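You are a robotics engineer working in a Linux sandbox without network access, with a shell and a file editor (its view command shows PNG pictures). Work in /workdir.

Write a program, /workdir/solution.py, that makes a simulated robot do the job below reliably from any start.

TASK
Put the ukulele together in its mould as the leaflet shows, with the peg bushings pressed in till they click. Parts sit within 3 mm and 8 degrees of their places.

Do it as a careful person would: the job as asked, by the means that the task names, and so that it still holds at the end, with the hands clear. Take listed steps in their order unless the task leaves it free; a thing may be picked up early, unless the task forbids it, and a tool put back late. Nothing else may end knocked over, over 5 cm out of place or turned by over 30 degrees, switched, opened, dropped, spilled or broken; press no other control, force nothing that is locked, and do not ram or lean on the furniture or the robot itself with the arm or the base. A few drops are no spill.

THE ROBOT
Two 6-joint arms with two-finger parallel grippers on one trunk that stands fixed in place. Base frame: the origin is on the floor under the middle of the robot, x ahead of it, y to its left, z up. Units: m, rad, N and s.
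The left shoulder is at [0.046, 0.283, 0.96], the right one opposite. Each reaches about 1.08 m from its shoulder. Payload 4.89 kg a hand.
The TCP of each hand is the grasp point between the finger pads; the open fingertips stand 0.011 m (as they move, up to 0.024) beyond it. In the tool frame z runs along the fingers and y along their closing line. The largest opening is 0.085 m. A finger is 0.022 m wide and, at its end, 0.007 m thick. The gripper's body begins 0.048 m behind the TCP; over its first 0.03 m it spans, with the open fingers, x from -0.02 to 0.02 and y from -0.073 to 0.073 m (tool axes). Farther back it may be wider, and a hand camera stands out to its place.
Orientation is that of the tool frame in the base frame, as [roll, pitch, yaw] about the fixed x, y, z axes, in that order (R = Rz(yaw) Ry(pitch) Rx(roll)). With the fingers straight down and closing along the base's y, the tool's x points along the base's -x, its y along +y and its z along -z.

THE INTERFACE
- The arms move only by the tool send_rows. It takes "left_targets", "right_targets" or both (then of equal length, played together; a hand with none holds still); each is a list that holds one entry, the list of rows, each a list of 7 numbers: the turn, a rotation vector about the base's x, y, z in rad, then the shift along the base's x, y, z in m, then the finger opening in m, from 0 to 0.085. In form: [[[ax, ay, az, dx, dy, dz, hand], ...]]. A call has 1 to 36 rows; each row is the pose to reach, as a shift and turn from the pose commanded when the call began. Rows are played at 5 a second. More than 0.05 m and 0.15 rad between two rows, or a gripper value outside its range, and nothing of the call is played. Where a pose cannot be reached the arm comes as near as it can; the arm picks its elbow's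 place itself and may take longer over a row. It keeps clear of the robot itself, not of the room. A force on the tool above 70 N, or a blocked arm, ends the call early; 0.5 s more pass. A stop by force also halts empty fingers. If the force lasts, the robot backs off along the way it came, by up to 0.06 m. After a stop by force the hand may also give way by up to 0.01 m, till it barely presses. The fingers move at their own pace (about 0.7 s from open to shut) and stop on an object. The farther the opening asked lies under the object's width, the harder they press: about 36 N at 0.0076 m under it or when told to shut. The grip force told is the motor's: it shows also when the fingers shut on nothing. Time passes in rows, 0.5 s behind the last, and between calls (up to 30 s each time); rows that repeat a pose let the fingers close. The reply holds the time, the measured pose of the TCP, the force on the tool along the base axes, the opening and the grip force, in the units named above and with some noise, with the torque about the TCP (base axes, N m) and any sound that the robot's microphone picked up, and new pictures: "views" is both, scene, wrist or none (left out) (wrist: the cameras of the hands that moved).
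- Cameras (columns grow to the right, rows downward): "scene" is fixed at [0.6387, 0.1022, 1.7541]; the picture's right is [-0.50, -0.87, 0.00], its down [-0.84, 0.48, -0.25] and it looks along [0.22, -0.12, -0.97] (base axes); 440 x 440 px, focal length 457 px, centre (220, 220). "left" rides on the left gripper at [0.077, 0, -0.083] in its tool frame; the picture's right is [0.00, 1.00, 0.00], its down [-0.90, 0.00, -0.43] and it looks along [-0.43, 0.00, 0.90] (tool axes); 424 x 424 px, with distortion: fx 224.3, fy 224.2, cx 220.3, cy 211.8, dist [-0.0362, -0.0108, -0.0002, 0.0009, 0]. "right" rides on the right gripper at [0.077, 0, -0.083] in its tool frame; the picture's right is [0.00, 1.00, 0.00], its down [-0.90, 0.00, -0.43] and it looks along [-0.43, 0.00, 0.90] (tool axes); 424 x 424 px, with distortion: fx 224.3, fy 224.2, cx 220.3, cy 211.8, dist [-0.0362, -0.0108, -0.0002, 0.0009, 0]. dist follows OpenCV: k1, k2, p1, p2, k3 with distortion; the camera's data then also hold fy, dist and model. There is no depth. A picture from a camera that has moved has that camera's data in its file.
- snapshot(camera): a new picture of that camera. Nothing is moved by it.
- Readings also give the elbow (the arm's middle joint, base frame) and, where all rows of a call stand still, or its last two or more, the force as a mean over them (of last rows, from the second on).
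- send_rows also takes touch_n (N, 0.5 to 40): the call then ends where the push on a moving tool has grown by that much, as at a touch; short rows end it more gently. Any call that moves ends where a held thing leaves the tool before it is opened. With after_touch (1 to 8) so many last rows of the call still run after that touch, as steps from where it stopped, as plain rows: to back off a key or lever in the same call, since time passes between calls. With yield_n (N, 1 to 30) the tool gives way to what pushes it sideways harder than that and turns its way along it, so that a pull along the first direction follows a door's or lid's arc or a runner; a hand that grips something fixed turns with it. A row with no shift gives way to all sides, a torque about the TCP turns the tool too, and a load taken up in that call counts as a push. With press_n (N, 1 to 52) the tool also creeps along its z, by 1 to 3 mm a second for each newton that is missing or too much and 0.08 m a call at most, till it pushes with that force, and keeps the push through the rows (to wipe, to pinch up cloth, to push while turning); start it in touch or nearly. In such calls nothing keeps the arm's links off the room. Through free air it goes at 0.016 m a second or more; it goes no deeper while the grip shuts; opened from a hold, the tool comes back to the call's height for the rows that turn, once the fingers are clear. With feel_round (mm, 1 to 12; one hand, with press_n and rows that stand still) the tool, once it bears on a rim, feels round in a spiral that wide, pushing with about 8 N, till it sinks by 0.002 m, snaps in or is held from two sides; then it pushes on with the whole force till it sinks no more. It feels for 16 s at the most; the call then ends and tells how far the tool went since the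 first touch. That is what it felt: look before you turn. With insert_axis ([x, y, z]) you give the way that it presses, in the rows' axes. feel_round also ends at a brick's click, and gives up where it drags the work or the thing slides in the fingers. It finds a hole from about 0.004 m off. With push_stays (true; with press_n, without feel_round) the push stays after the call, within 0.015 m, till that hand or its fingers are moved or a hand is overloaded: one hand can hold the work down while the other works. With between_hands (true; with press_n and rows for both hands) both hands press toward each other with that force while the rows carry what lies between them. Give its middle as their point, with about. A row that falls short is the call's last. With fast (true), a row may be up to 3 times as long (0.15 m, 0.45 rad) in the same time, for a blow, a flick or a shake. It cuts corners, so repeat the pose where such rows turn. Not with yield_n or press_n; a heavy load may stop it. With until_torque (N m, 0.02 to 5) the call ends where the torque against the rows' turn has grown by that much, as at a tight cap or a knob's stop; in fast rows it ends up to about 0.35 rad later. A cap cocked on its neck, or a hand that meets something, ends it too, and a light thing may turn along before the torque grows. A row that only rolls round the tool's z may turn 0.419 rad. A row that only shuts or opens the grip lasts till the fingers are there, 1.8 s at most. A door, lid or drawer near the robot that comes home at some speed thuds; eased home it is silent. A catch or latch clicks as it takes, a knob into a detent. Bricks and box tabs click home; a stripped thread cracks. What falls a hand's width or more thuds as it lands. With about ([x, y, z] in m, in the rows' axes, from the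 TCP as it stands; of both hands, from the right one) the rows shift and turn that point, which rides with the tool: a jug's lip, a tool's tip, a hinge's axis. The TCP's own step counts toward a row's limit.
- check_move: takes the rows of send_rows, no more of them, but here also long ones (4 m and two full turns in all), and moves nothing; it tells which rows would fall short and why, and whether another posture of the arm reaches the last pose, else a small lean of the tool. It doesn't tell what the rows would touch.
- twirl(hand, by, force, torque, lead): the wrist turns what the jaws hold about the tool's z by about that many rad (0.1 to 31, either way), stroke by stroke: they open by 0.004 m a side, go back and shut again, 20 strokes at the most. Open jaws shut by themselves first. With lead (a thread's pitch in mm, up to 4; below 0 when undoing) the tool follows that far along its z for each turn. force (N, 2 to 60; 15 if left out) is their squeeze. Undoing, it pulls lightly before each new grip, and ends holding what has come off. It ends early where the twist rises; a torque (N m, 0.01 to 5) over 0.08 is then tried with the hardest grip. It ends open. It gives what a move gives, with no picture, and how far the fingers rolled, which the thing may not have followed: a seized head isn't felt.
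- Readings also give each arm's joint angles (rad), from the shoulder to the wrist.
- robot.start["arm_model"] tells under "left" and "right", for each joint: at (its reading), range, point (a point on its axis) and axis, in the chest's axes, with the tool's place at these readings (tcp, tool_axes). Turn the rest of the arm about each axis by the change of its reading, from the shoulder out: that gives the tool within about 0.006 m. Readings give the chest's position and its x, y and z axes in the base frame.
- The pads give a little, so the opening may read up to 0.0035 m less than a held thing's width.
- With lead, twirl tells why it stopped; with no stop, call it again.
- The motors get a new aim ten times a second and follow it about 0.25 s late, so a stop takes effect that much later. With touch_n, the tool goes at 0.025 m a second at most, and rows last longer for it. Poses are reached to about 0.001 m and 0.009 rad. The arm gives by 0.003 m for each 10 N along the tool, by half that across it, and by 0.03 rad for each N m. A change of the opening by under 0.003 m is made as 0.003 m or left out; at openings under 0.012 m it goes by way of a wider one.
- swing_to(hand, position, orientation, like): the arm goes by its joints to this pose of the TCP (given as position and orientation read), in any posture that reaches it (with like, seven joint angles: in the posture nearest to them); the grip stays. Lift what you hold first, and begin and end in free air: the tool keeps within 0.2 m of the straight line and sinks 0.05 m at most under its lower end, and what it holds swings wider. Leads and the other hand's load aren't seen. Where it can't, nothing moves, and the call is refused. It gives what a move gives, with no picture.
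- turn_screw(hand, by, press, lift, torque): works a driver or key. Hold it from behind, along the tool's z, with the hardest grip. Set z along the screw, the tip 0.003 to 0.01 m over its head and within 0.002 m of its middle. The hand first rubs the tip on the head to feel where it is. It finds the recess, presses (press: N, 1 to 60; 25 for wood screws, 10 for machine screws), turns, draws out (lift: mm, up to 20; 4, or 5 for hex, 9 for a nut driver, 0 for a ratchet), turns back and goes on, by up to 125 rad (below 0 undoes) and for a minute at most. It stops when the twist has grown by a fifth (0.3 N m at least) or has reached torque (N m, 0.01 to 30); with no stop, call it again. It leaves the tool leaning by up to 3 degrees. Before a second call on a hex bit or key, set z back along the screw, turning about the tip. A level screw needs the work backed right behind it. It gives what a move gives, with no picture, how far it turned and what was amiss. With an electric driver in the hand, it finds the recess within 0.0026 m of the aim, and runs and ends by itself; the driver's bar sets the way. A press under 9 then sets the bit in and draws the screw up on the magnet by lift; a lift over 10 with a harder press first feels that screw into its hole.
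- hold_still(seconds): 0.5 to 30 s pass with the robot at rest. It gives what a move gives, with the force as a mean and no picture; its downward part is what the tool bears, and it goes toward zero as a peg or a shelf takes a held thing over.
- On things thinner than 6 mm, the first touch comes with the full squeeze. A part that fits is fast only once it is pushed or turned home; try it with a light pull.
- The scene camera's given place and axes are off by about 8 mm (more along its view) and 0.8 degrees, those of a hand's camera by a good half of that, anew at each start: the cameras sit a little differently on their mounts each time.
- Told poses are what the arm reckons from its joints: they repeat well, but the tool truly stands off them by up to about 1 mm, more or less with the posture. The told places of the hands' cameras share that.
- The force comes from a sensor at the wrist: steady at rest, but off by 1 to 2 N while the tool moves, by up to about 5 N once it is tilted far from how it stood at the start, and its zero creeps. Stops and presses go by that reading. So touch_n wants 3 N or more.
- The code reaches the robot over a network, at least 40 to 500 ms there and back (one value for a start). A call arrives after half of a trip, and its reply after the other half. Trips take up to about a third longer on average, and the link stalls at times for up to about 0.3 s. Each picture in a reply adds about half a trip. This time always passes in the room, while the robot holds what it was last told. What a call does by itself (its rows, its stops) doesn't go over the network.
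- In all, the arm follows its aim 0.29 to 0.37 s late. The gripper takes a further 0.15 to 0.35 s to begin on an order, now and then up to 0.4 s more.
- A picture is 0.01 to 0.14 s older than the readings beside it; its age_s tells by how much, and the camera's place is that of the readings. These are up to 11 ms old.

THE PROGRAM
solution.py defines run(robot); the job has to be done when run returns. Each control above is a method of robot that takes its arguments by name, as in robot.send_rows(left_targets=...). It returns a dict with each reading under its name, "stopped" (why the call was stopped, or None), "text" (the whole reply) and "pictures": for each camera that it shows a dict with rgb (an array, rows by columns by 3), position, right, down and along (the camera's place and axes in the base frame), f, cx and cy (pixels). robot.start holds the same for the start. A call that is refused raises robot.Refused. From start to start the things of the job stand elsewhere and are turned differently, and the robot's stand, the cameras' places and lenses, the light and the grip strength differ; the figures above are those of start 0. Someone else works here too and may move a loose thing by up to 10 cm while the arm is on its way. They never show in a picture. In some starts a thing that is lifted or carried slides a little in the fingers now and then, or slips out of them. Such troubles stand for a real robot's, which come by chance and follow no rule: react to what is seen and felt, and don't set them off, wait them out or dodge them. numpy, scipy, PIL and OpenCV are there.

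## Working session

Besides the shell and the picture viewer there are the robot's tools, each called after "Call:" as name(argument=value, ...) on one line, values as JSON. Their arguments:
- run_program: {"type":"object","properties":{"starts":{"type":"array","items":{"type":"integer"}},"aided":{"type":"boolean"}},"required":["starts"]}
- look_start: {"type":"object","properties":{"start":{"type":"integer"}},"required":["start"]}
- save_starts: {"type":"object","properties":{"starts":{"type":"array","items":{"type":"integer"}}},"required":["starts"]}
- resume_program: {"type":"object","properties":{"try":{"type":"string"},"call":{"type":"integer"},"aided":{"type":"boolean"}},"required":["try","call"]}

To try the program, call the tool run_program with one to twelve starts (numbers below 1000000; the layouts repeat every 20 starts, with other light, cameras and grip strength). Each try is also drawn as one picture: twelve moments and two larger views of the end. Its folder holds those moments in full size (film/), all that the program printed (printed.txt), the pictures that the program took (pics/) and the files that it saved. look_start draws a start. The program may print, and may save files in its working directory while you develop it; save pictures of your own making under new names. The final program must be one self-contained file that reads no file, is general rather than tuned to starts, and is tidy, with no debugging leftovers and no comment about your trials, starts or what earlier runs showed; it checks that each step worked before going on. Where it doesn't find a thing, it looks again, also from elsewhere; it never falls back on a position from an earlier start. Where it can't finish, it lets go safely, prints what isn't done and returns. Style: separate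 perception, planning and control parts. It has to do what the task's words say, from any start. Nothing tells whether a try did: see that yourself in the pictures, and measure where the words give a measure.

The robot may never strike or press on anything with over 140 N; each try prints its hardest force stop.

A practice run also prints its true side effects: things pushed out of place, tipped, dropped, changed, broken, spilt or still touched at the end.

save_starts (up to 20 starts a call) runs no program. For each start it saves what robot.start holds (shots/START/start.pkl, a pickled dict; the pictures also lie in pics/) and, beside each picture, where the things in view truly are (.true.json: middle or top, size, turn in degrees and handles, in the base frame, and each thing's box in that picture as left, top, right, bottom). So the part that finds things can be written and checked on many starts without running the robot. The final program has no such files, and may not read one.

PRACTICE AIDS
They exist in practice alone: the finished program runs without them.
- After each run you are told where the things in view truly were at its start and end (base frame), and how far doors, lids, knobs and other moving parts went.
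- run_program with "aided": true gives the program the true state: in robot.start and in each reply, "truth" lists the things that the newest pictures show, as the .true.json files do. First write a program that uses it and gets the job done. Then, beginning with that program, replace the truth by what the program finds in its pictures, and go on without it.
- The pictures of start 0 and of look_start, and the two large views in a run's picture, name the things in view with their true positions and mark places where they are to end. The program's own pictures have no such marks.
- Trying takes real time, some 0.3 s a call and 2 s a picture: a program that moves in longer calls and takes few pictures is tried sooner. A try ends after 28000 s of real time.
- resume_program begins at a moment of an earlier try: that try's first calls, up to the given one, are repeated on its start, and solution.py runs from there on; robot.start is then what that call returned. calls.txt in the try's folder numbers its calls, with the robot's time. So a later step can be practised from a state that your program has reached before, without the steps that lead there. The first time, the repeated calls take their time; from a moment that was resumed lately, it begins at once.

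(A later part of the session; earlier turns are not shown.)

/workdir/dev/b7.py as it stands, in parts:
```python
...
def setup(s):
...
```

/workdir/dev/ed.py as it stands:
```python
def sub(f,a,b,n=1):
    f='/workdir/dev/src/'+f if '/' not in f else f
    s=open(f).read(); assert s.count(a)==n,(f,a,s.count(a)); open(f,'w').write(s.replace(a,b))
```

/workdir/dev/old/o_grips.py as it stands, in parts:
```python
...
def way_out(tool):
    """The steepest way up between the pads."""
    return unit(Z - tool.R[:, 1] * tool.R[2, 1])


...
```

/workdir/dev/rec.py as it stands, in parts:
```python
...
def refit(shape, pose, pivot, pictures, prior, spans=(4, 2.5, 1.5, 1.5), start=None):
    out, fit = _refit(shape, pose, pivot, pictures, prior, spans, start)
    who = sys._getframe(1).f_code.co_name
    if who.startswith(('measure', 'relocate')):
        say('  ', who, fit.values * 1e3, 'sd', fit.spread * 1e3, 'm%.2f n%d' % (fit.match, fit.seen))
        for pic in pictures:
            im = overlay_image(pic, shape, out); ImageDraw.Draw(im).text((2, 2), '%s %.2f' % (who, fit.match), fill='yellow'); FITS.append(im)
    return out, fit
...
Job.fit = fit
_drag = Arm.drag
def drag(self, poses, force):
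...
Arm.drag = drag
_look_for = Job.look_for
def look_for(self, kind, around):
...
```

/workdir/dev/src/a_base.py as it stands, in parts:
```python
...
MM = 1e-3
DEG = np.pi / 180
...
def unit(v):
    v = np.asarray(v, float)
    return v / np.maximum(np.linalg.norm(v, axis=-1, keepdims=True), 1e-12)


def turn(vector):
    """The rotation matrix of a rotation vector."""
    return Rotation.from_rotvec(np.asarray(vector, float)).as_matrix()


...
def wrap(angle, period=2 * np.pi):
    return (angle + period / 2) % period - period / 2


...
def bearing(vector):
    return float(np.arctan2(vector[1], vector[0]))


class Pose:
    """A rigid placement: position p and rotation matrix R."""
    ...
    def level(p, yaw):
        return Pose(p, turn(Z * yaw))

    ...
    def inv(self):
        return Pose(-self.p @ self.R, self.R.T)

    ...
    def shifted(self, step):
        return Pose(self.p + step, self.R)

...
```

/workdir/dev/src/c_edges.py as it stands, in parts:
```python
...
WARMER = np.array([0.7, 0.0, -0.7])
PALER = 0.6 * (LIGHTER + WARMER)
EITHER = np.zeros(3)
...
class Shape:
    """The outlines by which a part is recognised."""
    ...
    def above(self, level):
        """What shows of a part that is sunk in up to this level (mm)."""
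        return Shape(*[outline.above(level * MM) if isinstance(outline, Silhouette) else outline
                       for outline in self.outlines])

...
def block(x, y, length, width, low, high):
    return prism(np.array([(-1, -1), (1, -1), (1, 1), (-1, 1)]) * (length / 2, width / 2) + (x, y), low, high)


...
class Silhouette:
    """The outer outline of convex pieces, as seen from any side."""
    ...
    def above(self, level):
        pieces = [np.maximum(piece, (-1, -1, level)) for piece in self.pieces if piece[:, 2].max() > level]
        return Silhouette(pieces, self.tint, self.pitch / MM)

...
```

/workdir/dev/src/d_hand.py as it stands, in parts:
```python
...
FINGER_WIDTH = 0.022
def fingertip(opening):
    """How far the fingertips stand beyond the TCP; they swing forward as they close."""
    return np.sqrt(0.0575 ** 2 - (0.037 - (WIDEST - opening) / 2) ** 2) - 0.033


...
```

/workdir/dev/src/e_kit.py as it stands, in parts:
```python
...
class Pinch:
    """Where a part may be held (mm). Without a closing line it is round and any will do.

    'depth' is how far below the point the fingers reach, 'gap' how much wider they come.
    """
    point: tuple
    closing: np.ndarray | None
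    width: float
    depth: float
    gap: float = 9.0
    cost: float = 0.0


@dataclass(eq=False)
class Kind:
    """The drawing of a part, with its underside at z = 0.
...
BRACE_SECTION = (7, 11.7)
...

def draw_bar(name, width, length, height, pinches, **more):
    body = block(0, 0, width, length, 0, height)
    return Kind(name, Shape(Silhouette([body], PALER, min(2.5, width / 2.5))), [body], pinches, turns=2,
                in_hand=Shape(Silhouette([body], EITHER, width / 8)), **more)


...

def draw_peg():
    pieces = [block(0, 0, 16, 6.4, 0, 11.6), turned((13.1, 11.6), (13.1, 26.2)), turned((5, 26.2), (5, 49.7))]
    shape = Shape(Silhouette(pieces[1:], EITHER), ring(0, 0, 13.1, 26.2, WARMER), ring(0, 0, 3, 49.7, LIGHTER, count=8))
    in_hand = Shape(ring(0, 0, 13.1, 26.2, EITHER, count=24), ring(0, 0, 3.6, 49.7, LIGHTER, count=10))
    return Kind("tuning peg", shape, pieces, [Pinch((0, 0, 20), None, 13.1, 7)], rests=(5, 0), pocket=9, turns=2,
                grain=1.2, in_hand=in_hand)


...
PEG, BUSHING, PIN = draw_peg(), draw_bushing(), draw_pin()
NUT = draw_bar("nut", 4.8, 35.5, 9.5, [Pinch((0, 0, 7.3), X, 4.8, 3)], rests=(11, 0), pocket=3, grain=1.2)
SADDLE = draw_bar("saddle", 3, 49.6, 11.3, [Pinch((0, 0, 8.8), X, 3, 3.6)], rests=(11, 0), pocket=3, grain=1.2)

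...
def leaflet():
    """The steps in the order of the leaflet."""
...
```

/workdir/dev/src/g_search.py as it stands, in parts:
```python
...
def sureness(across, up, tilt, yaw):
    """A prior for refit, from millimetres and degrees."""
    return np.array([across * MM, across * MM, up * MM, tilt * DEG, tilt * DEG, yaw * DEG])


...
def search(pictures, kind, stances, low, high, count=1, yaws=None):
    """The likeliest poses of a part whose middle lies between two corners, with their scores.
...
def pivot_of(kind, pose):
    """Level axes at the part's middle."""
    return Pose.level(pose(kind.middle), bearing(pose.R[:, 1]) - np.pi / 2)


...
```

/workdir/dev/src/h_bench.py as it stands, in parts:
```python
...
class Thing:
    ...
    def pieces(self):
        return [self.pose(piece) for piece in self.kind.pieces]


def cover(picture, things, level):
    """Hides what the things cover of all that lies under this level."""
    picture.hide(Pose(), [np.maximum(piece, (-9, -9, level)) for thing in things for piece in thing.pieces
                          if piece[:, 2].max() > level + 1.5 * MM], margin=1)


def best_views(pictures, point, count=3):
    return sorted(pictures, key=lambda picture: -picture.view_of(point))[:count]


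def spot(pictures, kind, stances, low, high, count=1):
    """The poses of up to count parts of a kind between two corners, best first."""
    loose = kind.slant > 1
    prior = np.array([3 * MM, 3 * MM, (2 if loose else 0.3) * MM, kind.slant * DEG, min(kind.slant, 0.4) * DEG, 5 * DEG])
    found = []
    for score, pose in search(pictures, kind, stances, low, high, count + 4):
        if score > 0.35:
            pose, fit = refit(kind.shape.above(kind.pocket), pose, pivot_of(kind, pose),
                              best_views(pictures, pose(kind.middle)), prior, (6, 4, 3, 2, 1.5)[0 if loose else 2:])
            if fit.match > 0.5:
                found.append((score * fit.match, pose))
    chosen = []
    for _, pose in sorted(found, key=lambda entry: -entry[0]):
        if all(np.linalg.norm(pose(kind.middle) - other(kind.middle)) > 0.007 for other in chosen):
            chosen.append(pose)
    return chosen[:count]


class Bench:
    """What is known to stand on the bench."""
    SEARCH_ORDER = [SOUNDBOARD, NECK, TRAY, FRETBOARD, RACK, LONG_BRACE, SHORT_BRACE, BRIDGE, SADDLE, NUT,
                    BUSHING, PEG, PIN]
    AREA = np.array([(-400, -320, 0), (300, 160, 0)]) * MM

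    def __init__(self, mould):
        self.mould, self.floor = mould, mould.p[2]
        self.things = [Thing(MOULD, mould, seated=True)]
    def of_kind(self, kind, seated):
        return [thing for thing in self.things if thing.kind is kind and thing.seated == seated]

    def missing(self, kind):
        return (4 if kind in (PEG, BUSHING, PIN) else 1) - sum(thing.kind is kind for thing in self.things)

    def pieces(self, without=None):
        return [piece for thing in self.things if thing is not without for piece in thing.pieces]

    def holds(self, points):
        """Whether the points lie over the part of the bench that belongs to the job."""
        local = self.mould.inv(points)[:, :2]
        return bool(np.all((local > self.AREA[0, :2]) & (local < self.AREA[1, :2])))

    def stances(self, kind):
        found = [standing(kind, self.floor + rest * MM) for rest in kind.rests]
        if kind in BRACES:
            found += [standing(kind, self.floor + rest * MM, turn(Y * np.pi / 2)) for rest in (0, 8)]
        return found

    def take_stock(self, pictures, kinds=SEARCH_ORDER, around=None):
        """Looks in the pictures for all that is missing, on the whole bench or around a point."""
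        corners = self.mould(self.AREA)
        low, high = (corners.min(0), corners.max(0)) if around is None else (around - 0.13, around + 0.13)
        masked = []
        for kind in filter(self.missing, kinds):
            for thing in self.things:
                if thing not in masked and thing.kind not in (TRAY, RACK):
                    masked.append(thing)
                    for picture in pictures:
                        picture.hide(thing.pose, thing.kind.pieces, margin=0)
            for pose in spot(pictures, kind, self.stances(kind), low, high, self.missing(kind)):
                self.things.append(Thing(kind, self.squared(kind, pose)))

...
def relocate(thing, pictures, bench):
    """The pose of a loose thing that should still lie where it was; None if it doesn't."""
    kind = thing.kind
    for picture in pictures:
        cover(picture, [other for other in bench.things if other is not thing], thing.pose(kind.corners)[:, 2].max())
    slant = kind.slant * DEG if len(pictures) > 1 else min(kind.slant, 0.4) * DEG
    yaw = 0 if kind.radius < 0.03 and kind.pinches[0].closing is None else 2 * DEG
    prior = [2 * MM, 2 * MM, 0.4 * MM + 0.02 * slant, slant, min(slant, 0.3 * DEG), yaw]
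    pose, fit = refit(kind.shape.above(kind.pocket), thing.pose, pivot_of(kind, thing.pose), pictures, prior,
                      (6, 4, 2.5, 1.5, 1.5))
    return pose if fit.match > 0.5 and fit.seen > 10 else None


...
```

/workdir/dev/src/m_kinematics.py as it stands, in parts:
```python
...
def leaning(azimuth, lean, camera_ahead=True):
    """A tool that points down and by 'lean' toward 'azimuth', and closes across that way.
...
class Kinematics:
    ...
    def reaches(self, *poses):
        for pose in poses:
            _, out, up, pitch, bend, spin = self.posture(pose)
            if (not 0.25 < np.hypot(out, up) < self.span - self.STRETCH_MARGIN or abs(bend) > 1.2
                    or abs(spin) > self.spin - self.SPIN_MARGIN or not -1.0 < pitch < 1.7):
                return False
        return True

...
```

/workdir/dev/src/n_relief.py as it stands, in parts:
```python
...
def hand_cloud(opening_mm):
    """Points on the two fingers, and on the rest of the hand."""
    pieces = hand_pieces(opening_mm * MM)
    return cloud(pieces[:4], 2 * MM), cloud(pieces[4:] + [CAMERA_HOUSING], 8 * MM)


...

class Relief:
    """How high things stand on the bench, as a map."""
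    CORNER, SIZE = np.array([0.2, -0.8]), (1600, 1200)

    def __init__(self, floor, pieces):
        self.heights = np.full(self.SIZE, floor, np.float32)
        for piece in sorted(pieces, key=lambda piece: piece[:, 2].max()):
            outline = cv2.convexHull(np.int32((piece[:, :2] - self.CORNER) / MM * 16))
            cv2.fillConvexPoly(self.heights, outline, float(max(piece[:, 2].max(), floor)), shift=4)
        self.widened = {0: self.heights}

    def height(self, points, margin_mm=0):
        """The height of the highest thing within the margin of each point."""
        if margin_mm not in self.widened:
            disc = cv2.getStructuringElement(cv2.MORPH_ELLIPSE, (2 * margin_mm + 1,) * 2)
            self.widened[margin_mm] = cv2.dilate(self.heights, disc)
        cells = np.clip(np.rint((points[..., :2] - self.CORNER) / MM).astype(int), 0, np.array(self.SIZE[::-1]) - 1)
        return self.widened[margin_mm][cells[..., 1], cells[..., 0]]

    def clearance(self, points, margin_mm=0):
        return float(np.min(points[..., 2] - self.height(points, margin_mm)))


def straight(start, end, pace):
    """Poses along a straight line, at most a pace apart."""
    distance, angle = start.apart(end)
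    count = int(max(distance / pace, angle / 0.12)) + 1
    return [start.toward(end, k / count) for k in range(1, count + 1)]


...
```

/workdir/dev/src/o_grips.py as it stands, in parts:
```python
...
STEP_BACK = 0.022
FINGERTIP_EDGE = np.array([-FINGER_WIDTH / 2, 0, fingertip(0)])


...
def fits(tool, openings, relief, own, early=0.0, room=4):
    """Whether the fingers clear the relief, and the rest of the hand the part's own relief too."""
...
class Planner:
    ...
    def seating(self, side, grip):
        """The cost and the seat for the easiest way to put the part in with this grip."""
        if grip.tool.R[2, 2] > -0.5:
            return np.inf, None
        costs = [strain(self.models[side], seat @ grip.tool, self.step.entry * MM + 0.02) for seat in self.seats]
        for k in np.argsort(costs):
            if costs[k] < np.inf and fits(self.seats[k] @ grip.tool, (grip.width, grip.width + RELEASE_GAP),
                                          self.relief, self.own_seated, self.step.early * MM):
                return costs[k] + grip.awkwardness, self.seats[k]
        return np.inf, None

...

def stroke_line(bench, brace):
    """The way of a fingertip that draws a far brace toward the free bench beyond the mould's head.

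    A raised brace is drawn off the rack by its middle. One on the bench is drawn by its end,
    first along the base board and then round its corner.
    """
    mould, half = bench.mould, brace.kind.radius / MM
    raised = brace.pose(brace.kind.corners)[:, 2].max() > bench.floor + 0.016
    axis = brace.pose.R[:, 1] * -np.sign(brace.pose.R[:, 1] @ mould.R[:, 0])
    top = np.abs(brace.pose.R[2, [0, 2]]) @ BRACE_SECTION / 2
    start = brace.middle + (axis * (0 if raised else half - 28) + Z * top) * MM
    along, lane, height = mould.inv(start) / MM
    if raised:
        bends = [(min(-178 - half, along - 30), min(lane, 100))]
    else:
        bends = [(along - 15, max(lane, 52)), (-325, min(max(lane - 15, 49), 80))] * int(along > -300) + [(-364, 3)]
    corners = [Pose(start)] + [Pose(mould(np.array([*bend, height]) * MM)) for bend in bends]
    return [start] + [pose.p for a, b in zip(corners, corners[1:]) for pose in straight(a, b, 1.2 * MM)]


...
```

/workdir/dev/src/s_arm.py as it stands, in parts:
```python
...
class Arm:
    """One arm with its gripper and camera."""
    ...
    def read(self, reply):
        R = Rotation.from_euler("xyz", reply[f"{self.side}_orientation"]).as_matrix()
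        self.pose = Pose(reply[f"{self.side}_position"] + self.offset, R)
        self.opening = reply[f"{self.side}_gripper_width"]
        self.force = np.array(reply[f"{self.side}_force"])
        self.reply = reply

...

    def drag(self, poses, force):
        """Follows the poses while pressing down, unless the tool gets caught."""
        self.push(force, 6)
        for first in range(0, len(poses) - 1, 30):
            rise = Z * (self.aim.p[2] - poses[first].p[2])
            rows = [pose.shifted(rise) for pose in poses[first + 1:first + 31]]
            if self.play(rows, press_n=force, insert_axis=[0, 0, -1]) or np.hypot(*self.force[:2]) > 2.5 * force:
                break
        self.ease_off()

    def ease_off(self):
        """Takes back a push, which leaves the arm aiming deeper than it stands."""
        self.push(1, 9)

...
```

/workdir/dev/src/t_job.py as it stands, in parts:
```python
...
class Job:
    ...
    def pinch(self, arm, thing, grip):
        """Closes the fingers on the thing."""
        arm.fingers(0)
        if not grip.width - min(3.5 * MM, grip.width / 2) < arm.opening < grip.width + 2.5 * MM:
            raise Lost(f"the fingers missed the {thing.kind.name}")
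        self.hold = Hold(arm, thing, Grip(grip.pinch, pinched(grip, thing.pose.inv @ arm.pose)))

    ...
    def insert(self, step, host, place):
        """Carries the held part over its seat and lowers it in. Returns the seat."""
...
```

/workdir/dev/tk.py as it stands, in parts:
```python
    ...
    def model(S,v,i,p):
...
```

```bash
cd /workdir; for d in runs/030*; do echo == $d; grep -v "push\|fingers" $d/trace.txt; done
```

```text
== runs/030_start20
missing []
STEP 0 short brace call 19 t 38.0
   relocate [-0.29  0.03  0.45  7.65  2.31 -0.1 ] sd [0.05 0.2  0.26 7.8  4.63 1.17] m0.74 n196
   feel 3.0 asked -8.0 went [ 0.2  0.1 -5.7] True F [-1.5 -0.4  1.6] w 0.0
   drag [(786, [-2, 0, 6]), (786, [-1, -2, 5]), (782, [-1, -1, 4]), (778, [-1, -1, 4]), (776, [-1, -1, 4]), (776, [-1, 0, 1])] [1025.9  233.9  749.5]
   look_for [1025.28  205.34  760.65] ['short brace [1024.1  159.4  754. ] yaw4.9 up[-0.01 -0.13  0.99]']
   relocate [ 0.08 -0.04 -0.08  1.53 -1.66  2.84] sd [0.04 0.16 0.22 6.73 4.48 1.34] m0.75 n194
   feel 3.0 asked -8.0 went [-0.1 -0.2 -4.9] True F [-0.4 -0.8  1.3] w 0.0
   drag [(786, [-3, -1, 6]), (782, [-1, -1, 5]), (778, [-2, -1, 4]), (778, [-2, -1, 5]), (778, [0, 0, 1])] [1023.6  234.7  751.2]
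   look_for [1024.26  205.49  759.75] ['short brace [1030.6  172.8  752.2] yaw5.2 up[ 0.01 -0.1   1.  ]']
   relocate [-0.02 -0.12  0.23  0.53  0.8   2.  ] sd [0.04 0.18 0.22 7.32 4.43 1.25] m0.73 n192
   feel 3.0 asked -8.0 went [-0.1 -0.2 -4.8] True F [-0.5 -0.3  1.9] w 0.0
   drag [(785, [-1, 0, 4]), (782, [-2, -1, 3]), (780, [-1, -1, 4]), (780, [-1, 0, 1])] [1030.4  233.7  753.3]
   look_for [1030.68  205.06  758.29] ['short brace [1035.2  193.6  751.3] yaw5.2 up[ 0.01 -0.08  1.  ]']
   relocate [-0.18 -0.1  -0.97 11.63  1.91  2.01] sd [0.04 0.24 0.27 7.85 4.6  1.32] m0.68 n191
   feel 3.0 asked -8.0 went [-0.1  0.  -4.4] True F [-1.4  0.   1.4] w 0.0
   drag [(783, [-2, 0, 5]), (781, [-2, -2, 5]), (780, [-2, -2, 6]), (781, [-1, 0, 1])] [1034.7  234.3  754.1]
   look_for [1035.    205.35  756.21] ['short brace [1038.4  205.8  752.2] yaw5.2 up[ 0.   -0.08  1.  ]']
   relocate [-0.4   0.11 -1.41 19.72  1.95  2.85] sd [0.05 0.21 0.28 8.75 4.72 1.42] m0.72 n189
   feel 3.0 asked -8.0 went [-0.2  0.  -6. ] True F [-0.7  0.4  1.6] w 0.0
   drag [(783, [-3, 0, 5]), (780, [-2, -1, 4]), (781, [-1, 0, 1])] [1038.   235.7  754. ]
   look_for [1037.99  208.19  756.63] ['short brace [1041.1  210.1  750.7] yaw5.2 up[ 0.01 -0.07  1.  ]']
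TROUBLE the short brace is not in
== runs/030_start22
missing []
STEP 0 short brace call 19 t 34.8
   relocate [ -0.07   0.67  -2.49 -40.73   1.54   1.9 ] sd [0.05 0.2  0.25 8.18 5.17 1.31] m0.53 n206
   feel 3.0 asked -8.0 went [ 0.   0.  -4.4] True F [ 0.9 -0.5  2. ] w 0.0
   drag [(777, [0, 0, 4]), (777, [0, -3, 5]), (777, [0, -3, 6]), (777, [0, -3, 4]), (777, [-1, -3, 6]), (775, [1, -3, 4]), (766, [2, -2, 5]), (766, [1, -1, 1])] [963.1 360.5 739.9]
   look_for [985.29 341.37 750.4 ] ['short brace [1003.7  304.7  743.5] yaw4.0 up[-0.    0.02  1.  ]']
   relocate [  0.21   2.97   6.19 -21.48   2.59  -2.36] sd [0.05 0.31 0.34 7.76 5.19 1.26] m0.49 n197
   look_for [1003.71  304.74  743.45] ['short brace [1001.6  304.7  751.6] yaw-175.9 up[-0.99 -0.1  -0.  ]']
   relocate [  0.02  -0.54  -5.07 101.48  -0.97  -3.81] sd [0.04 0.2  0.21 6.   4.97 1.16] m0.67 n203
   feel 3.0 asked -8.0 went [ 0.   0.1 -8.1] False F [ 0.1 -0.4  0.7] w 0.0
   look_for [988.11 345.22 750.07] ['short brace [1002.1  304.8  743.9] yaw5.2 up[-1.    0.01  0.01]']
   relocate [  0.18   0.28  -0.37 -11.15  -0.5   -0.3 ] sd [0.04 0.17 0.16 6.89 5.14 1.01] m0.80 n202
   feel 3.0 asked -8.0 went [ 0.   0.2 -5.4] True F [ 0.5 -0.1  1.6] w 0.0
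   drag [(772, [0, 0, 5]), (769, [0, -2, 4]), (766, [1, 0, 1]), (766, [1, -1, 0])] [963.9 360.2 739.7]
   look_for [988.04 345.05 747.01] ['short brace [995.7 317.9 745. ] yaw11.1 up[-0.   -0.01  1.  ]']
  plan left short brace [995.7 317.9 745. ] yaw11.1 up[-0.   -0.01  1.  ] | A [0 0] w7 lean30 az-79 | A [0 0] w7 lean30 az-0 call 73
   relocate [ 0.04 -0.03  0.38  3.98 -0.09  0.62] sd [0.04 0.17 0.29 8.07 5.23 0.85] m1.00 n201
   feel 4 asked -12.8 went [  0.2   0.1 -12.3] False F [ 0.9 -0.6  0.5] w 0.0161
   measure_held [ 0.13 -0.04  0.   -0.05 -2.35  2.43] sd [0.22 0.04 0.23 8.65 8.98 0.65] m0.99 n156
   measure_host [-0.55 -0.09 -0.06 -0.41 -0.47 -0.55] sd [0.06 0.06 0.19 2.11 1.61 0.69] m1.00 n110
   settle 8 [0.05 0.28 0.24 0.05 0.55 0.05]
   feel 4 asked -15.7 went [ 0.  -0.1 -3.5] True F [ 0.6 -1.1  2. ] w 0.0067
   ! the left tool went since the first touch: [-0.0002, -0.0006, -0.0064] stopped in row 2 (left hand): it sank and bears again, or is held from two sides; the commanded pose is now the measured one
   round (1,) went [-0.3 -0.5 -7.2] F [ 0.3 -1.   3. ] dt 3.4
   lower True [-0.55 -0.1   0.72]
   measure_host [-0.28  0.02 -0.15  0.93  0.38 -0.14] sd [0.05 0.08 0.16 1.88 1.43 0.72] m1.00 n140
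   measure_seated [ 0.45 -0.56 -0.15  2.16  0.1   1.03] sd [0.05 0.2  0.36 4.89 5.23 1.29] m0.97 n98
STEP 1 long brace call 100 t 237.3
   relocate [ 0.01 -0.35  0.52  2.28 -4.   -0.21] sd [0.11 0.2  0.3  5.47 4.54 2.07] m0.82 n197
   feel 3.0 asked -8.0 went [ 0.1 -0.1 -4.6] True F [ 1.8 -1.6  1.2] w 0.0
   drag [(784, [1, -1, 5]), (785, [2, -4, 6]), (785, [1, -4, 5]), (783, [2, -3, 6]), (782, [0, -3, 5]), (778, [1, -3, 4]), (778, [1, -1, 1])] [1060.2  254.   751.2]
   look_for [1062.78  224.42  759.67] ['long brace [1061.2  248.3  746.1] yaw8.9 up[ 0.02 -0.    1.  ]']
   relocate [-0.07 -0.34 -0.43  1.52  0.88 -0.08] sd [0.05 0.2  0.18 4.71 5.2  0.88] m0.49 n250
   look_for [1061.17  248.33  746.12] ['long brace [1061.1  248.1  746. ] yaw8.9 up[ 0.01 -0.    1.  ]']
   relocate [-0.11 -0.05 -0.33 -3.31  0.63  0.31] sd [0.04 0.2  0.17 4.43 4.95 0.75] m0.53 n249
   feel 3.0 asked -8.0 went [ 0.   0.1 -5.1] True F [ 1.2 -0.8  1.3] w 0.0
   drag [(778, [0, -1, 4]), (778, [3, -2, 7]), (777, [2, -2, 5]), (773, [1, -2, 5]), (773, [0, -2, 4]), (773, [0, 0, 2])] [964.  360.1 746.7]
   look_for [987.23 343.62 751.32] ['long brace [1001.2  299.8  746.5] yaw15.0 up[0.   0.01 1.  ]']
  plan left long brace [1001.2  299.8  746.5] yaw15.0 up[0.   0.01 1.  ] | A [ 0 60] w7 lean42 az-75 | A [ 0 60] w7 lean43 az-0 call 144
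   relocate [-0.07 -0.86 -0.44  1.22  0.13  0.34] sd [ 0.04  0.16  0.85 11.4   5.2   0.64] m1.00 n237
   feel 4 asked -13.0 went [  0.4  -0.1 -13.2] False F [ 1.5 -1.   0.1] w 0.0161
   measure_held [ 0.95 -0.05  0.    0.26  1.36 -4.9 ] sd [0.16 0.07 0.38 8.66 3.4  0.76] m0.99 n256
   measure_host [ 0.07 -0.27  0.11  0.95 -0.93 -0.54] sd [0.07 0.08 0.12 1.46 1.   1.07] m0.98 n165
   settle 1 [-0.15 -0.07  0.15 -0.15  0.24  0.59]
   feel 4 asked -15.7 went [ -0.2  -0.7 -13.2] False F [ 0.3 -0.3  5.3] w 0.0067
   lower True [-0.63  0.23  1.64]
   measure_host [-0.24 -0.27  0.02  1.07 -0.74 -0.91] sd [0.07 0.09 0.12 1.49 1.03 1.11] m0.95 n165
   measure_seated [ 0.13 -0.68  0.15 -0.57  0.04  4.67] sd [0.06 0.2  0.48 5.18 5.23 1.25] m0.90 n116
== runs/030_start34
missing []
STEP 0 short brace call 19 t 40.8
   relocate [ 0.01  0.32 -0.3   1.21  0.12  0.87] sd [0.05 0.18 0.22 8.06 5.21 1.27] m0.55 n211
   feel 3.0 asked -8.0 went [-0.1  0.1 -5. ] True F [ 0.4 -0.6  1.1] w 0.0
   drag [(773, [-1, 0, 5]), (773, [0, -2, 5]), (772, [-1, -3, 6]), (766, [0, -3, 5]), (766, [0, -3, 5]), (765, [2, -3, 5]), (766, [1, -2, 4]), (766, [2, -2, 6]), (766, [0, -1, 2])] [962.  359.2 739.6]
   look_for [984.3  341.17 746.13] ['short brace [1010.6  168.8  743.2] yaw3.0 up[-1.    0.01  0.  ]']
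   relocate [ 0.01  0.13  0.12 -8.64 -0.4  -0.83] sd [0.04 0.2  0.23 8.82 5.2  1.19] m0.57 n207
   feel 3.0 asked -8.0 went [ 0.  -0.1 -5.6] True F [ 0.1 -0.4  1.3] w 0.0
   drag [(773, [-1, 0, 5]), (773, [1, -3, 5]), (772, [0, -2, 5]), (766, [0, -3, 5]), (766, [2, -2, 4]), (766, [3, -3, 5]), (766, [3, -2, 5]), (765, [1, 0, 3])] [961.6 360.3 739.3]
   look_for [984.3  341.17 746.77] ['short brace [1012.6  217.1  736.4] yaw2.2 up[-1.    0.03  0.01]']
TROUBLE the short brace is out of reach
```

```bash
cd /workdir/dev
python - <<'E'
from ed import sub
s=open('src/o_grips.py').read()
a=s.index('def stroke_line')
open('src/o_grips.py','w').write(s[:a].rstrip()+'\n')
sub('o_grips.py','FINGERTIP_EDGE = np.array([-FINGER_WIDTH / 2, 0, fingertip(0)])\n','')
sub('o_grips.py','''        if grip.tool.R[2, 2] > -0.5:''','''        if grip.tool.R[2, 2] > -0.5 or not grip.pinch.steady:''')
sub('e_kit.py','''    'depth' is how far below the point the fingers reach, 'gap' how much wider they come.
''','''    'depth' is how far below the point the fingers reach, 'gap' how much wider they come.
    A part is put in only by a pinch that holds it 'steady'.
''')
sub('e_kit.py','''    cost: float = 0.0

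''','''    cost: float = 0.0
    steady: bool = True

''')
s=open('src/e_kit.py').read()
a=s.index('def draw_bar('); b=s.index('def draw_peg')
s=s[:a]+'''def draw_bar(name, width, length, height, pinch):
    body = block(0, 0, width, length, 0, height)
    return Kind(name, Shape(Silhouette([body], PALER, width / 2.5)), [body], [pinch], rests=(11, 0), pocket=3, turns=2,
                grain=1.2, in_hand=Shape(Silhouette([body], EITHER, width / 8)))


def draw_brace(name, length):
    width, height = BRACE_SECTION
    body = block(0, 0, width, length, 0, height)
    sides = np.array([X, -X, Z, -Z])
    faces = [Silhouette([body[(body - body.mean(0)) @ side > 0]], PALER, 2.5) for side in sides]

    def nearest_face(eye):
        return faces[np.argmax(sides @ eye)](eye)

    places = [y for y in np.arange(-60, 61, 10) if abs(y) < length / 2 - 12]
    pinches = [Pinch((0, y, z), closing, across, depth, cost=abs(y) / 20, steady=abs(y) < 25)
               for y in places for z, closing, across, depth in ((8, X, width, 4), (height / 2, Z, height, 2.8))]
    return Kind(name, Shape(nearest_face, Silhouette([body], WARMER, 5)), [body], pinches, rests=(8, 4, 0), turns=2,
                grain=2, slant=0.4, in_hand=Shape(Silhouette([body], EITHER, 0.9)))


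'''+s[b:]
open('src/e_kit.py','w').write(s)
sub('e_kit.py','''35.5, 9.5, [Pinch((0, 0, 7.3), X, 4.8, 3)], rests=(11, 0), pocket=3, grain=1.2)''','''35.5, 9.5, Pinch((0, 0, 7.3), X, 4.8, 3))''')
sub('e_kit.py','''49.6, 11.3, [Pinch((0, 0, 8.8), X, 3, 3.6)], rests=(11, 0), pocket=3, grain=1.2)''','''49.6, 11.3, Pinch((0, 0, 8.8), X, 3, 3.6))''')
# relief moves to perception, for resting
s=open('src/n_relief.py').read()
a=s.index('class Relief'); b=s.index('def straight')
open('src/n_relief.py','w').write(s[:a]+s[b:])
sub('h_bench.py','def cover(',s[a:b]+'def cover(')
s=open('src/h_bench.py').read()
a=s.index('def spot('); b=s.index('class Bench')
s=s[:a]+'''def lying_frame(kind, pose):
    """Axes at a brace's middle, with y along it toward the robot's left and z up, and its half sizes."""
    along = pose.R[:, 1] * np.sign(pose.R[1, 1])
    up = max(pose.R.T[::2], key=lambda axis: abs(axis[2]))
    up = up * np.sign(up[2])
    frame = Pose(pose(kind.middle), np.c_[np.cross(along, up), along, up])
    return frame, frame.inv(pose(kind.corners)).max(0)


def rested(kind, pose, ground):
    """The pose in which a brace at this place comes to rest on the ground."""
    frame, half = lying_frame(kind, pose)
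    marks = np.linspace(-half[1], half[1], 81)
    heights = ground.height(frame(np.outer(marks, Y)), 1)
    slopes = np.tan(np.arange(-20, 20.1, 0.1) * DEG)
    levels = (heights - np.outer(slopes, marks)).max(1)
    best = np.argmin(levels + 1e-3 * np.abs(slopes))
    R = turn(Z * (bearing(frame.R[:, 1]) - np.pi / 2)) @ turn(X * np.arctan(slopes[best]))
    return Pose(np.r_[frame.p[:2], levels[best] + half[2]], R) @ frame.inv @ pose


def spot(pictures, kind, stances, low, high, count, ground):
    """The poses of up to count parts of a kind between two corners, best first."""
    prior = sureness(3, 0.3, kind.slant, 5)
    starts = search(pictures, kind, stances, low, high, count + 4)
    if kind in BRACES:
        starts += [search(pictures, kind, [stance], starts[0][1](kind.middle) - 0.015, starts[0][1](kind.middle) + 0.015)[0]
                   for stance in stances]
    found = []
    for score, pose in starts:
        if score > 0.35:
            views = best_views(pictures, pose(kind.middle))
            for spans in [(5, 3), (3, 2, 1.5)][kind not in BRACES:]:
                pose = rested(kind, pose, ground) if kind in BRACES else pose
                pose, fit = refit(kind.shape.above(kind.pocket), pose, pivot_of(kind, pose), views, prior, spans)
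            if fit.match > 0.5:
                found.append((score * fit.match, pose))
    chosen = []
    for _, pose in sorted(found, key=lambda entry: -entry[0]):
        if all(np.linalg.norm(pose(kind.middle) - other(kind.middle)) > 0.007 for other in chosen):
            chosen.append(pose)
    return chosen[:count]


'''+s[b:]
open('src/h_bench.py','w').write(s)
sub('h_bench.py','''            for pose in spot(pictures, kind, self.stances(kind), low, high, self.missing(kind)):''','''            ground = Relief(self.floor, self.pieces())
            for pose in spot(pictures, kind, self.stances(kind), low, high, self.missing(kind), ground):''')
sub('h_bench.py','''    slant = kind.slant * DEG if len(pictures) > 1 else min(kind.slant, 0.4) * DEG
    yaw = 0 if kind.radius < 0.03 and kind.pinches[0].closing is None else 2 * DEG
    prior = [2 * MM, 2 * MM, 0.4 * MM + 0.02 * slant, slant, min(slant, 0.3 * DEG), yaw]
    pose, fit = refit(kind.shape.above(kind.pocket), thing.pose, pivot_of(kind, thing.pose), pictures, prior,
                      (6, 4, 2.5, 1.5, 1.5))
''','''    yaw = 0 if kind.pinches[0].closing is None else 2
    pose, fit = refit(kind.shape.above(kind.pocket), thing.pose, pivot_of(kind, thing.pose), pictures,
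                      sureness(2, 0.45, kind.slant, yaw), (6, 4, 2.5, 1.5, 1.5))
''')
s=open('src/h_bench.py').read()
a=s.index('    def holds'); b=s.index('    def stances')
open('src/h_bench.py','w').write(s[:a]+s[b:])
s=open('src/s_arm.py').read()
a=s.index('    def drag'); b=s.index('    def ease_off')
open('src/s_arm.py','w').write(s[:a]+s[b:])
s=open('rec.py').read()
a=s.index('_drag = Arm.drag'); b=s.index('_look_for = ')
open('rec.py','w').write(s[:a]+s[b:])
E
cat > src/p_braces.py <<'E'


# The braces lie too far off for a square grip, so they are first brought to the free bench beyond
# the mould's head. This is the place there for a brace's near end, in the mould's frame.
LANDING = Pose.level(np.array([-388, 5, 0]) * MM, np.pi / 2 + 24 * DEG)


@dataclass
class Ferry:
    """A slanted grip on a brace: where the tool takes it and where it sets it down."""
    tool: Pose
    opening: float
    landing: Pose


def plan_ferry(bench, model, brace):
    """The least slanted grip that has a bite on the brace, or None."""
    relief = Relief(bench.floor, bench.pieces(without=brace))
    frame, half = lying_frame(brace.kind, brace.pose)
    landed = bench.mould @ LANDING @ Pose(half * (0, -1, 1))
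    best, lowest = None, np.inf
    for along in np.arange(half[1] - 0.009, 0, -0.008):
        for lean in np.arange(0, 41, 8) * DEG:
            for roll in np.arange(0, 41, 1) * DEG:
                local, opening, bite = slanted(half, along, lean, roll, 0.0)
                if model.reaches(tool := frame @ local, tool.shifted(way_out(tool) * 0.02)):
                    break
            else:
                continue
            rise = 0.8 * MM - relief.clearance(tool(hand_cloud(round(opening / MM))[0]), 1)
            local, opening, bite = slanted(half, along, lean, roll, max(rise, 0.0))
            cost = roll / (20 * DEG) - min(bite / MM, 4.0) / 2
            tool, landing = frame @ local, landed @ Pose(R=turn(Y * roll / 2)) @ local
            if (bite > 1.2 * MM and cost < lowest and model.reaches(tool, landing.shifted(Z * 0.02))
                    and fits(tool, (opening,), relief, relief) and fits(landing.shifted(Z * 0.004), (opening,), relief, relief)):
                best, lowest = Ferry(tool, opening, landing), cost
    return best


def slanted(half, along, lean, roll, rise):
    """A rolled tool in a brace's lying frame, its opening, and how far the upper pad overlaps the brace."""
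    gap, rolled = 1.8 * MM, turn(-Y * roll)
    R = rolled @ leaning(-np.pi / 2, lean)
    corner = np.array([-half[0] - gap, along, 2 * MM - half[2] + rise])
    across, _, bite = (half - corner) @ rolled
    opening = max(across + gap, 0.0125)
    return Pose(corner - R @ [-FINGER_WIDTH / 2, -np.sign(R[0, 1]) * opening / 2, fingertip(opening)], R), opening, bite


def shove_ends(bench, frame, half):
    """Where the far end of a brace may be pushed to, best first: along the base board, then aslant."""
    tail, length = bench.mould.inv(frame(half * (0, -1, 1))), 2 * half[1]
    yaw = wrap(frame.yaw - bench.mould.yaw - np.pi / 2)
    for way in np.minimum([0.1, 0.06, 0.03], max(tail[0] - LANDING.p[0] - length, 0.02)):
        wanted = 4 * DEG if tail[0] - way - length > -0.32 else 24 * DEG
        growth = np.exp(way / length)
        best = (wanted - yaw * growth) * length / np.sqrt(growth)
        for aside in sorted(np.arange(-0.45 * way, 0.45 * way, 2 * MM), key=lambda aside: abs(aside - best))[:16]:
            yield bench.mould(tail + (-way, aside, 0))


def plan_shove(bench, model, brace):
    """Poses in which a corner of the shut fingers pushes a brace along from behind, or None."""
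    relief, own = Relief(bench.floor, bench.pieces(without=brace)), Relief(bench.floor, brace.pieces)
    frame, half = lying_frame(brace.kind, brace.pose)
    tail = frame(half * (0, -1, 1))
    for depth in (4 * MM, 2.5 * MM):
        for end in shove_ends(bench, frame, half):
            points = [pose.p for pose in straight(Pose(tail), Pose(end), 0.004)]
            if relief.clearance(np.array(points), int(half[0] / MM) + 1) < half[2]:
                continue
            for azimuth, spin in [(a * DEG, s * DEG) for s in (0, -20, -40) for a in (-30, -22, -38)]:
                poses = shoving(model, [tail] + points, azimuth, spin, depth)
                if not poses:
                    continue
                while own.clearance(poses[0](hand_cloud(0)[0]), 2) < 0:
                    poses[0] = poses[0].shifted(-frame.R[:, 1] * 0.5 * MM)
                if all(fits(pose, (0,), relief, relief, room=2) for pose in poses):
                    return poses
    return None


def shoving(model, points, azimuth, spin, depth):
    """Tool poses, as steep as the reach allows, whose lowest corner hangs a depth under each point."""
    corners = np.array([(-FINGER_WIDTH / 2, y, fingertip(0)) for y in (-0.007, 0.007)])
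    poses, lean = [], 14 * DEG
    for point in points[::-1]:
        while lean < 55 * DEG:
            R = leaning(azimuth, lean) @ turn(Z * spin)
            pose = Pose(point - R @ corners[np.argmax(corners @ R[1])] - R[:, 2] * depth / R[2, 2], R)
            if model.reaches(pose):
                break
            lean += DEG
        else:
            return None
        poses.insert(0, pose)
    return poses
E
cat > b8.py <<'E'
from b7 import *
def td(T): return 'lean%.0f az%.0f'%(np.degrees(np.arccos(-T.R[2,2])),np.degrees(bearing(T.R[:,2])))
for s in range(20):
    b,models=setup(s); row=f'{s}'; m=models['left']
    for step in leaflet()[:2]:
        th=b.of_kind(step.kind,False)[0]; row+=' || '
        for k in range(6):
            t0=time.time(); F=plan_ferry(b,m,th); fr,half=lying_frame(th.kind,th.pose)
            if F:
                L=fr.inv@F.tool; roll=np.arcsin(abs(L.R[2,1])); bite=(half-L([-.011,-np.sign(L.R[0,1])*F.opening/2,fingertip(F.opening)]))@turn(-Y*roll)[:,2]
                row+='F roll%.0f y%.0f w%.1f bite%.1f %s'%(np.degrees(roll),L.p[1]*1e3,F.opening*1e3,bite*1e3,td(F.tool)); break
            S=plan_shove(b,m,th)
            if not S: row+='NONE'; break
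            tail=fr(half*(0,-1,0)); head=fr(half*(0,1,0)); cs=np.array([(-.011,y,fingertip(0)) for y in (-.007,.007)]); c=cs[np.argmax(cs@S[-1].R[1])]; end=S[-1](c); dep=tail[2]+half[2]-end[2]; end=end+S[-1].R[:,2]*dep/S[-1].R[2,2]; end[2]=tail[2]
            for p in np.linspace(tail,end,40):
                head=p+unit(head-p)*2*half[1]
                if head[1]<.29 and head[0]<.995+half[0]: head[0]=.995+half[0]
            yaw=bearing(head-end)-np.pi/2; th.pose=Pose.level((head+end)/2,yaw)@fr.inv@th.pose
            row+='S(%s d%.1f ->%.0f,%.0f y%.0f %.0fs) '%(td(S[0]),dep*1e3,end[0]*1e3,end[1]*1e3,np.degrees(yaw),time.time()-t0)
        th.pose=b.mould@step.seat; th.seated=True
    print(row)
E
python b8.py
```

```text
0 || F roll13 y56 w12.6 bite7.5 lean34 az-69 || F roll24 y74 w13.8 bite5.3 lean39 az-52
1 || S(lean28 az-30 d4.0 ->1057,204 y13 0s) F roll5 y59 w12.5 bite7.2 lean40 az-71 || F roll27 y50 w14.0 bite4.6 lean31 az-32
2 || S(lean22 az-30 d4.0 ->1016,183 y1 0s) F roll8 y52 w12.5 bite5.3 lean25 az-71 || F roll22 y74 w13.1 bite4.5 lean38 az-51
3 || S(lean25 az-30 d4.0 ->1014,180 y3 0s) S(lean21 az-30 d4.0 ->1041,262 y24 0s) F roll0 y48 w12.5 bite9.7 lean16 az-66 || F roll20 y70 w13.4 bite6.1 lean31 az-48
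4 || S(lean26 az-30 d4.0 ->1013,154 y-2 0s) S(lean20 az-30 d4.0 ->1040,254 y16 0s) F roll0 y56 w12.5 bite9.7 lean32 az-74 || F roll25 y70 w13.9 bite5.1 lean34 az-46
5 || S(lean25 az-30 d4.0 ->1014,164 y-3 0s) F roll12 y56 w12.5 bite7.5 lean34 az-75 || F roll24 y66 w13.8 bite5.3 lean29 az-36
6 || S(lean20 az-30 d4.0 ->1025,202 y2 0s) F roll9 y48 w12.5 bite8.2 lean18 az-59 || F roll24 y66 w13.8 bite5.3 lean29 az-34
7 || S(lean24 az-22 d4.0 ->1009,161 y4 0s) S(lean17 az-22 d4.0 ->1030,261 y24 0s) F roll0 y45 w12.5 bite9.7 lean8 az-66 || F roll33 y55 w13.5 bite1.8 lean35 az-29
8 || S(lean21 az-30 d4.0 ->1029,216 y-17 0s) F roll19 y17 w12.9 bite5.3 lean19 az-17 || F roll19 y77 w13.3 bite6.3 lean44 az-60
9 || F roll22 y-3 w13.6 bite5.7 lean23 az-21 || F roll27 y70 w14.0 bite4.6 lean36 az-43
10 || S(lean25 az-30 d4.0 ->1002,179 y2 0s) S(lean20 az-30 d4.0 ->1033,262 y24 0s) F roll0 y45 w12.5 bite9.7 lean8 az-66 || F roll23 y70 w13.4 bite4.9 lean33 az-47
11 || S(lean26 az-30 d4.0 ->1042,184 y5 0s) F roll11 y52 w12.5 bite5.3 lean26 az-62 || F roll30 y70 w13.2 bite2.1 lean38 az-43
12 || S(lean26 az-30 d4.0 ->1041,181 y5 0s) F roll10 y56 w12.5 bite5.6 lean33 az-69 || F roll13 y77 w12.5 bite7.1 lean42 az-59
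13 || S(lean24 az-30 d4.0 ->1041,183 y5 0s) F roll10 y56 w12.5 bite5.5 lean33 az-70 || F roll26 y66 w14.0 bite4.9 lean30 az-39
14 || S(lean27 az-30 d2.5 ->1008,84 y1 3s) S(lean23 az-30 d2.5 ->1013,144 y4 2s) NONE || F roll29 y63 w14.2 bite4.2 lean30 az-20
15 || S(lean26 az-30 d4.0 ->1011,155 y4 0s) S(lean18 az-30 d4.0 ->1032,255 y24 0s) F roll0 y45 w12.5 bite9.7 lean8 az-66 || F roll24 y70 w13.8 bite5.3 lean33 az-46
16 || F roll18 y0 w13.2 bite6.5 lean24 az-40 || F roll32 y66 w14.4 bite3.6 lean35 az-37
17 || NONE || F roll30 y46 w14.3 bite4.0 lean38 az-47
18 || F roll22 y-3 w13.6 bite5.7 lean23 az-24 || F roll24 y70 w13.8 bite5.3 lean33 az-44
19 || S(lean28 az-30 d4.0 ->1060,213 y18 0s) F roll0 y59 w12.5 bite9.2 lean40 az-72 || F roll35 y63 w14.6 bite2.9 lean35 az-16
```

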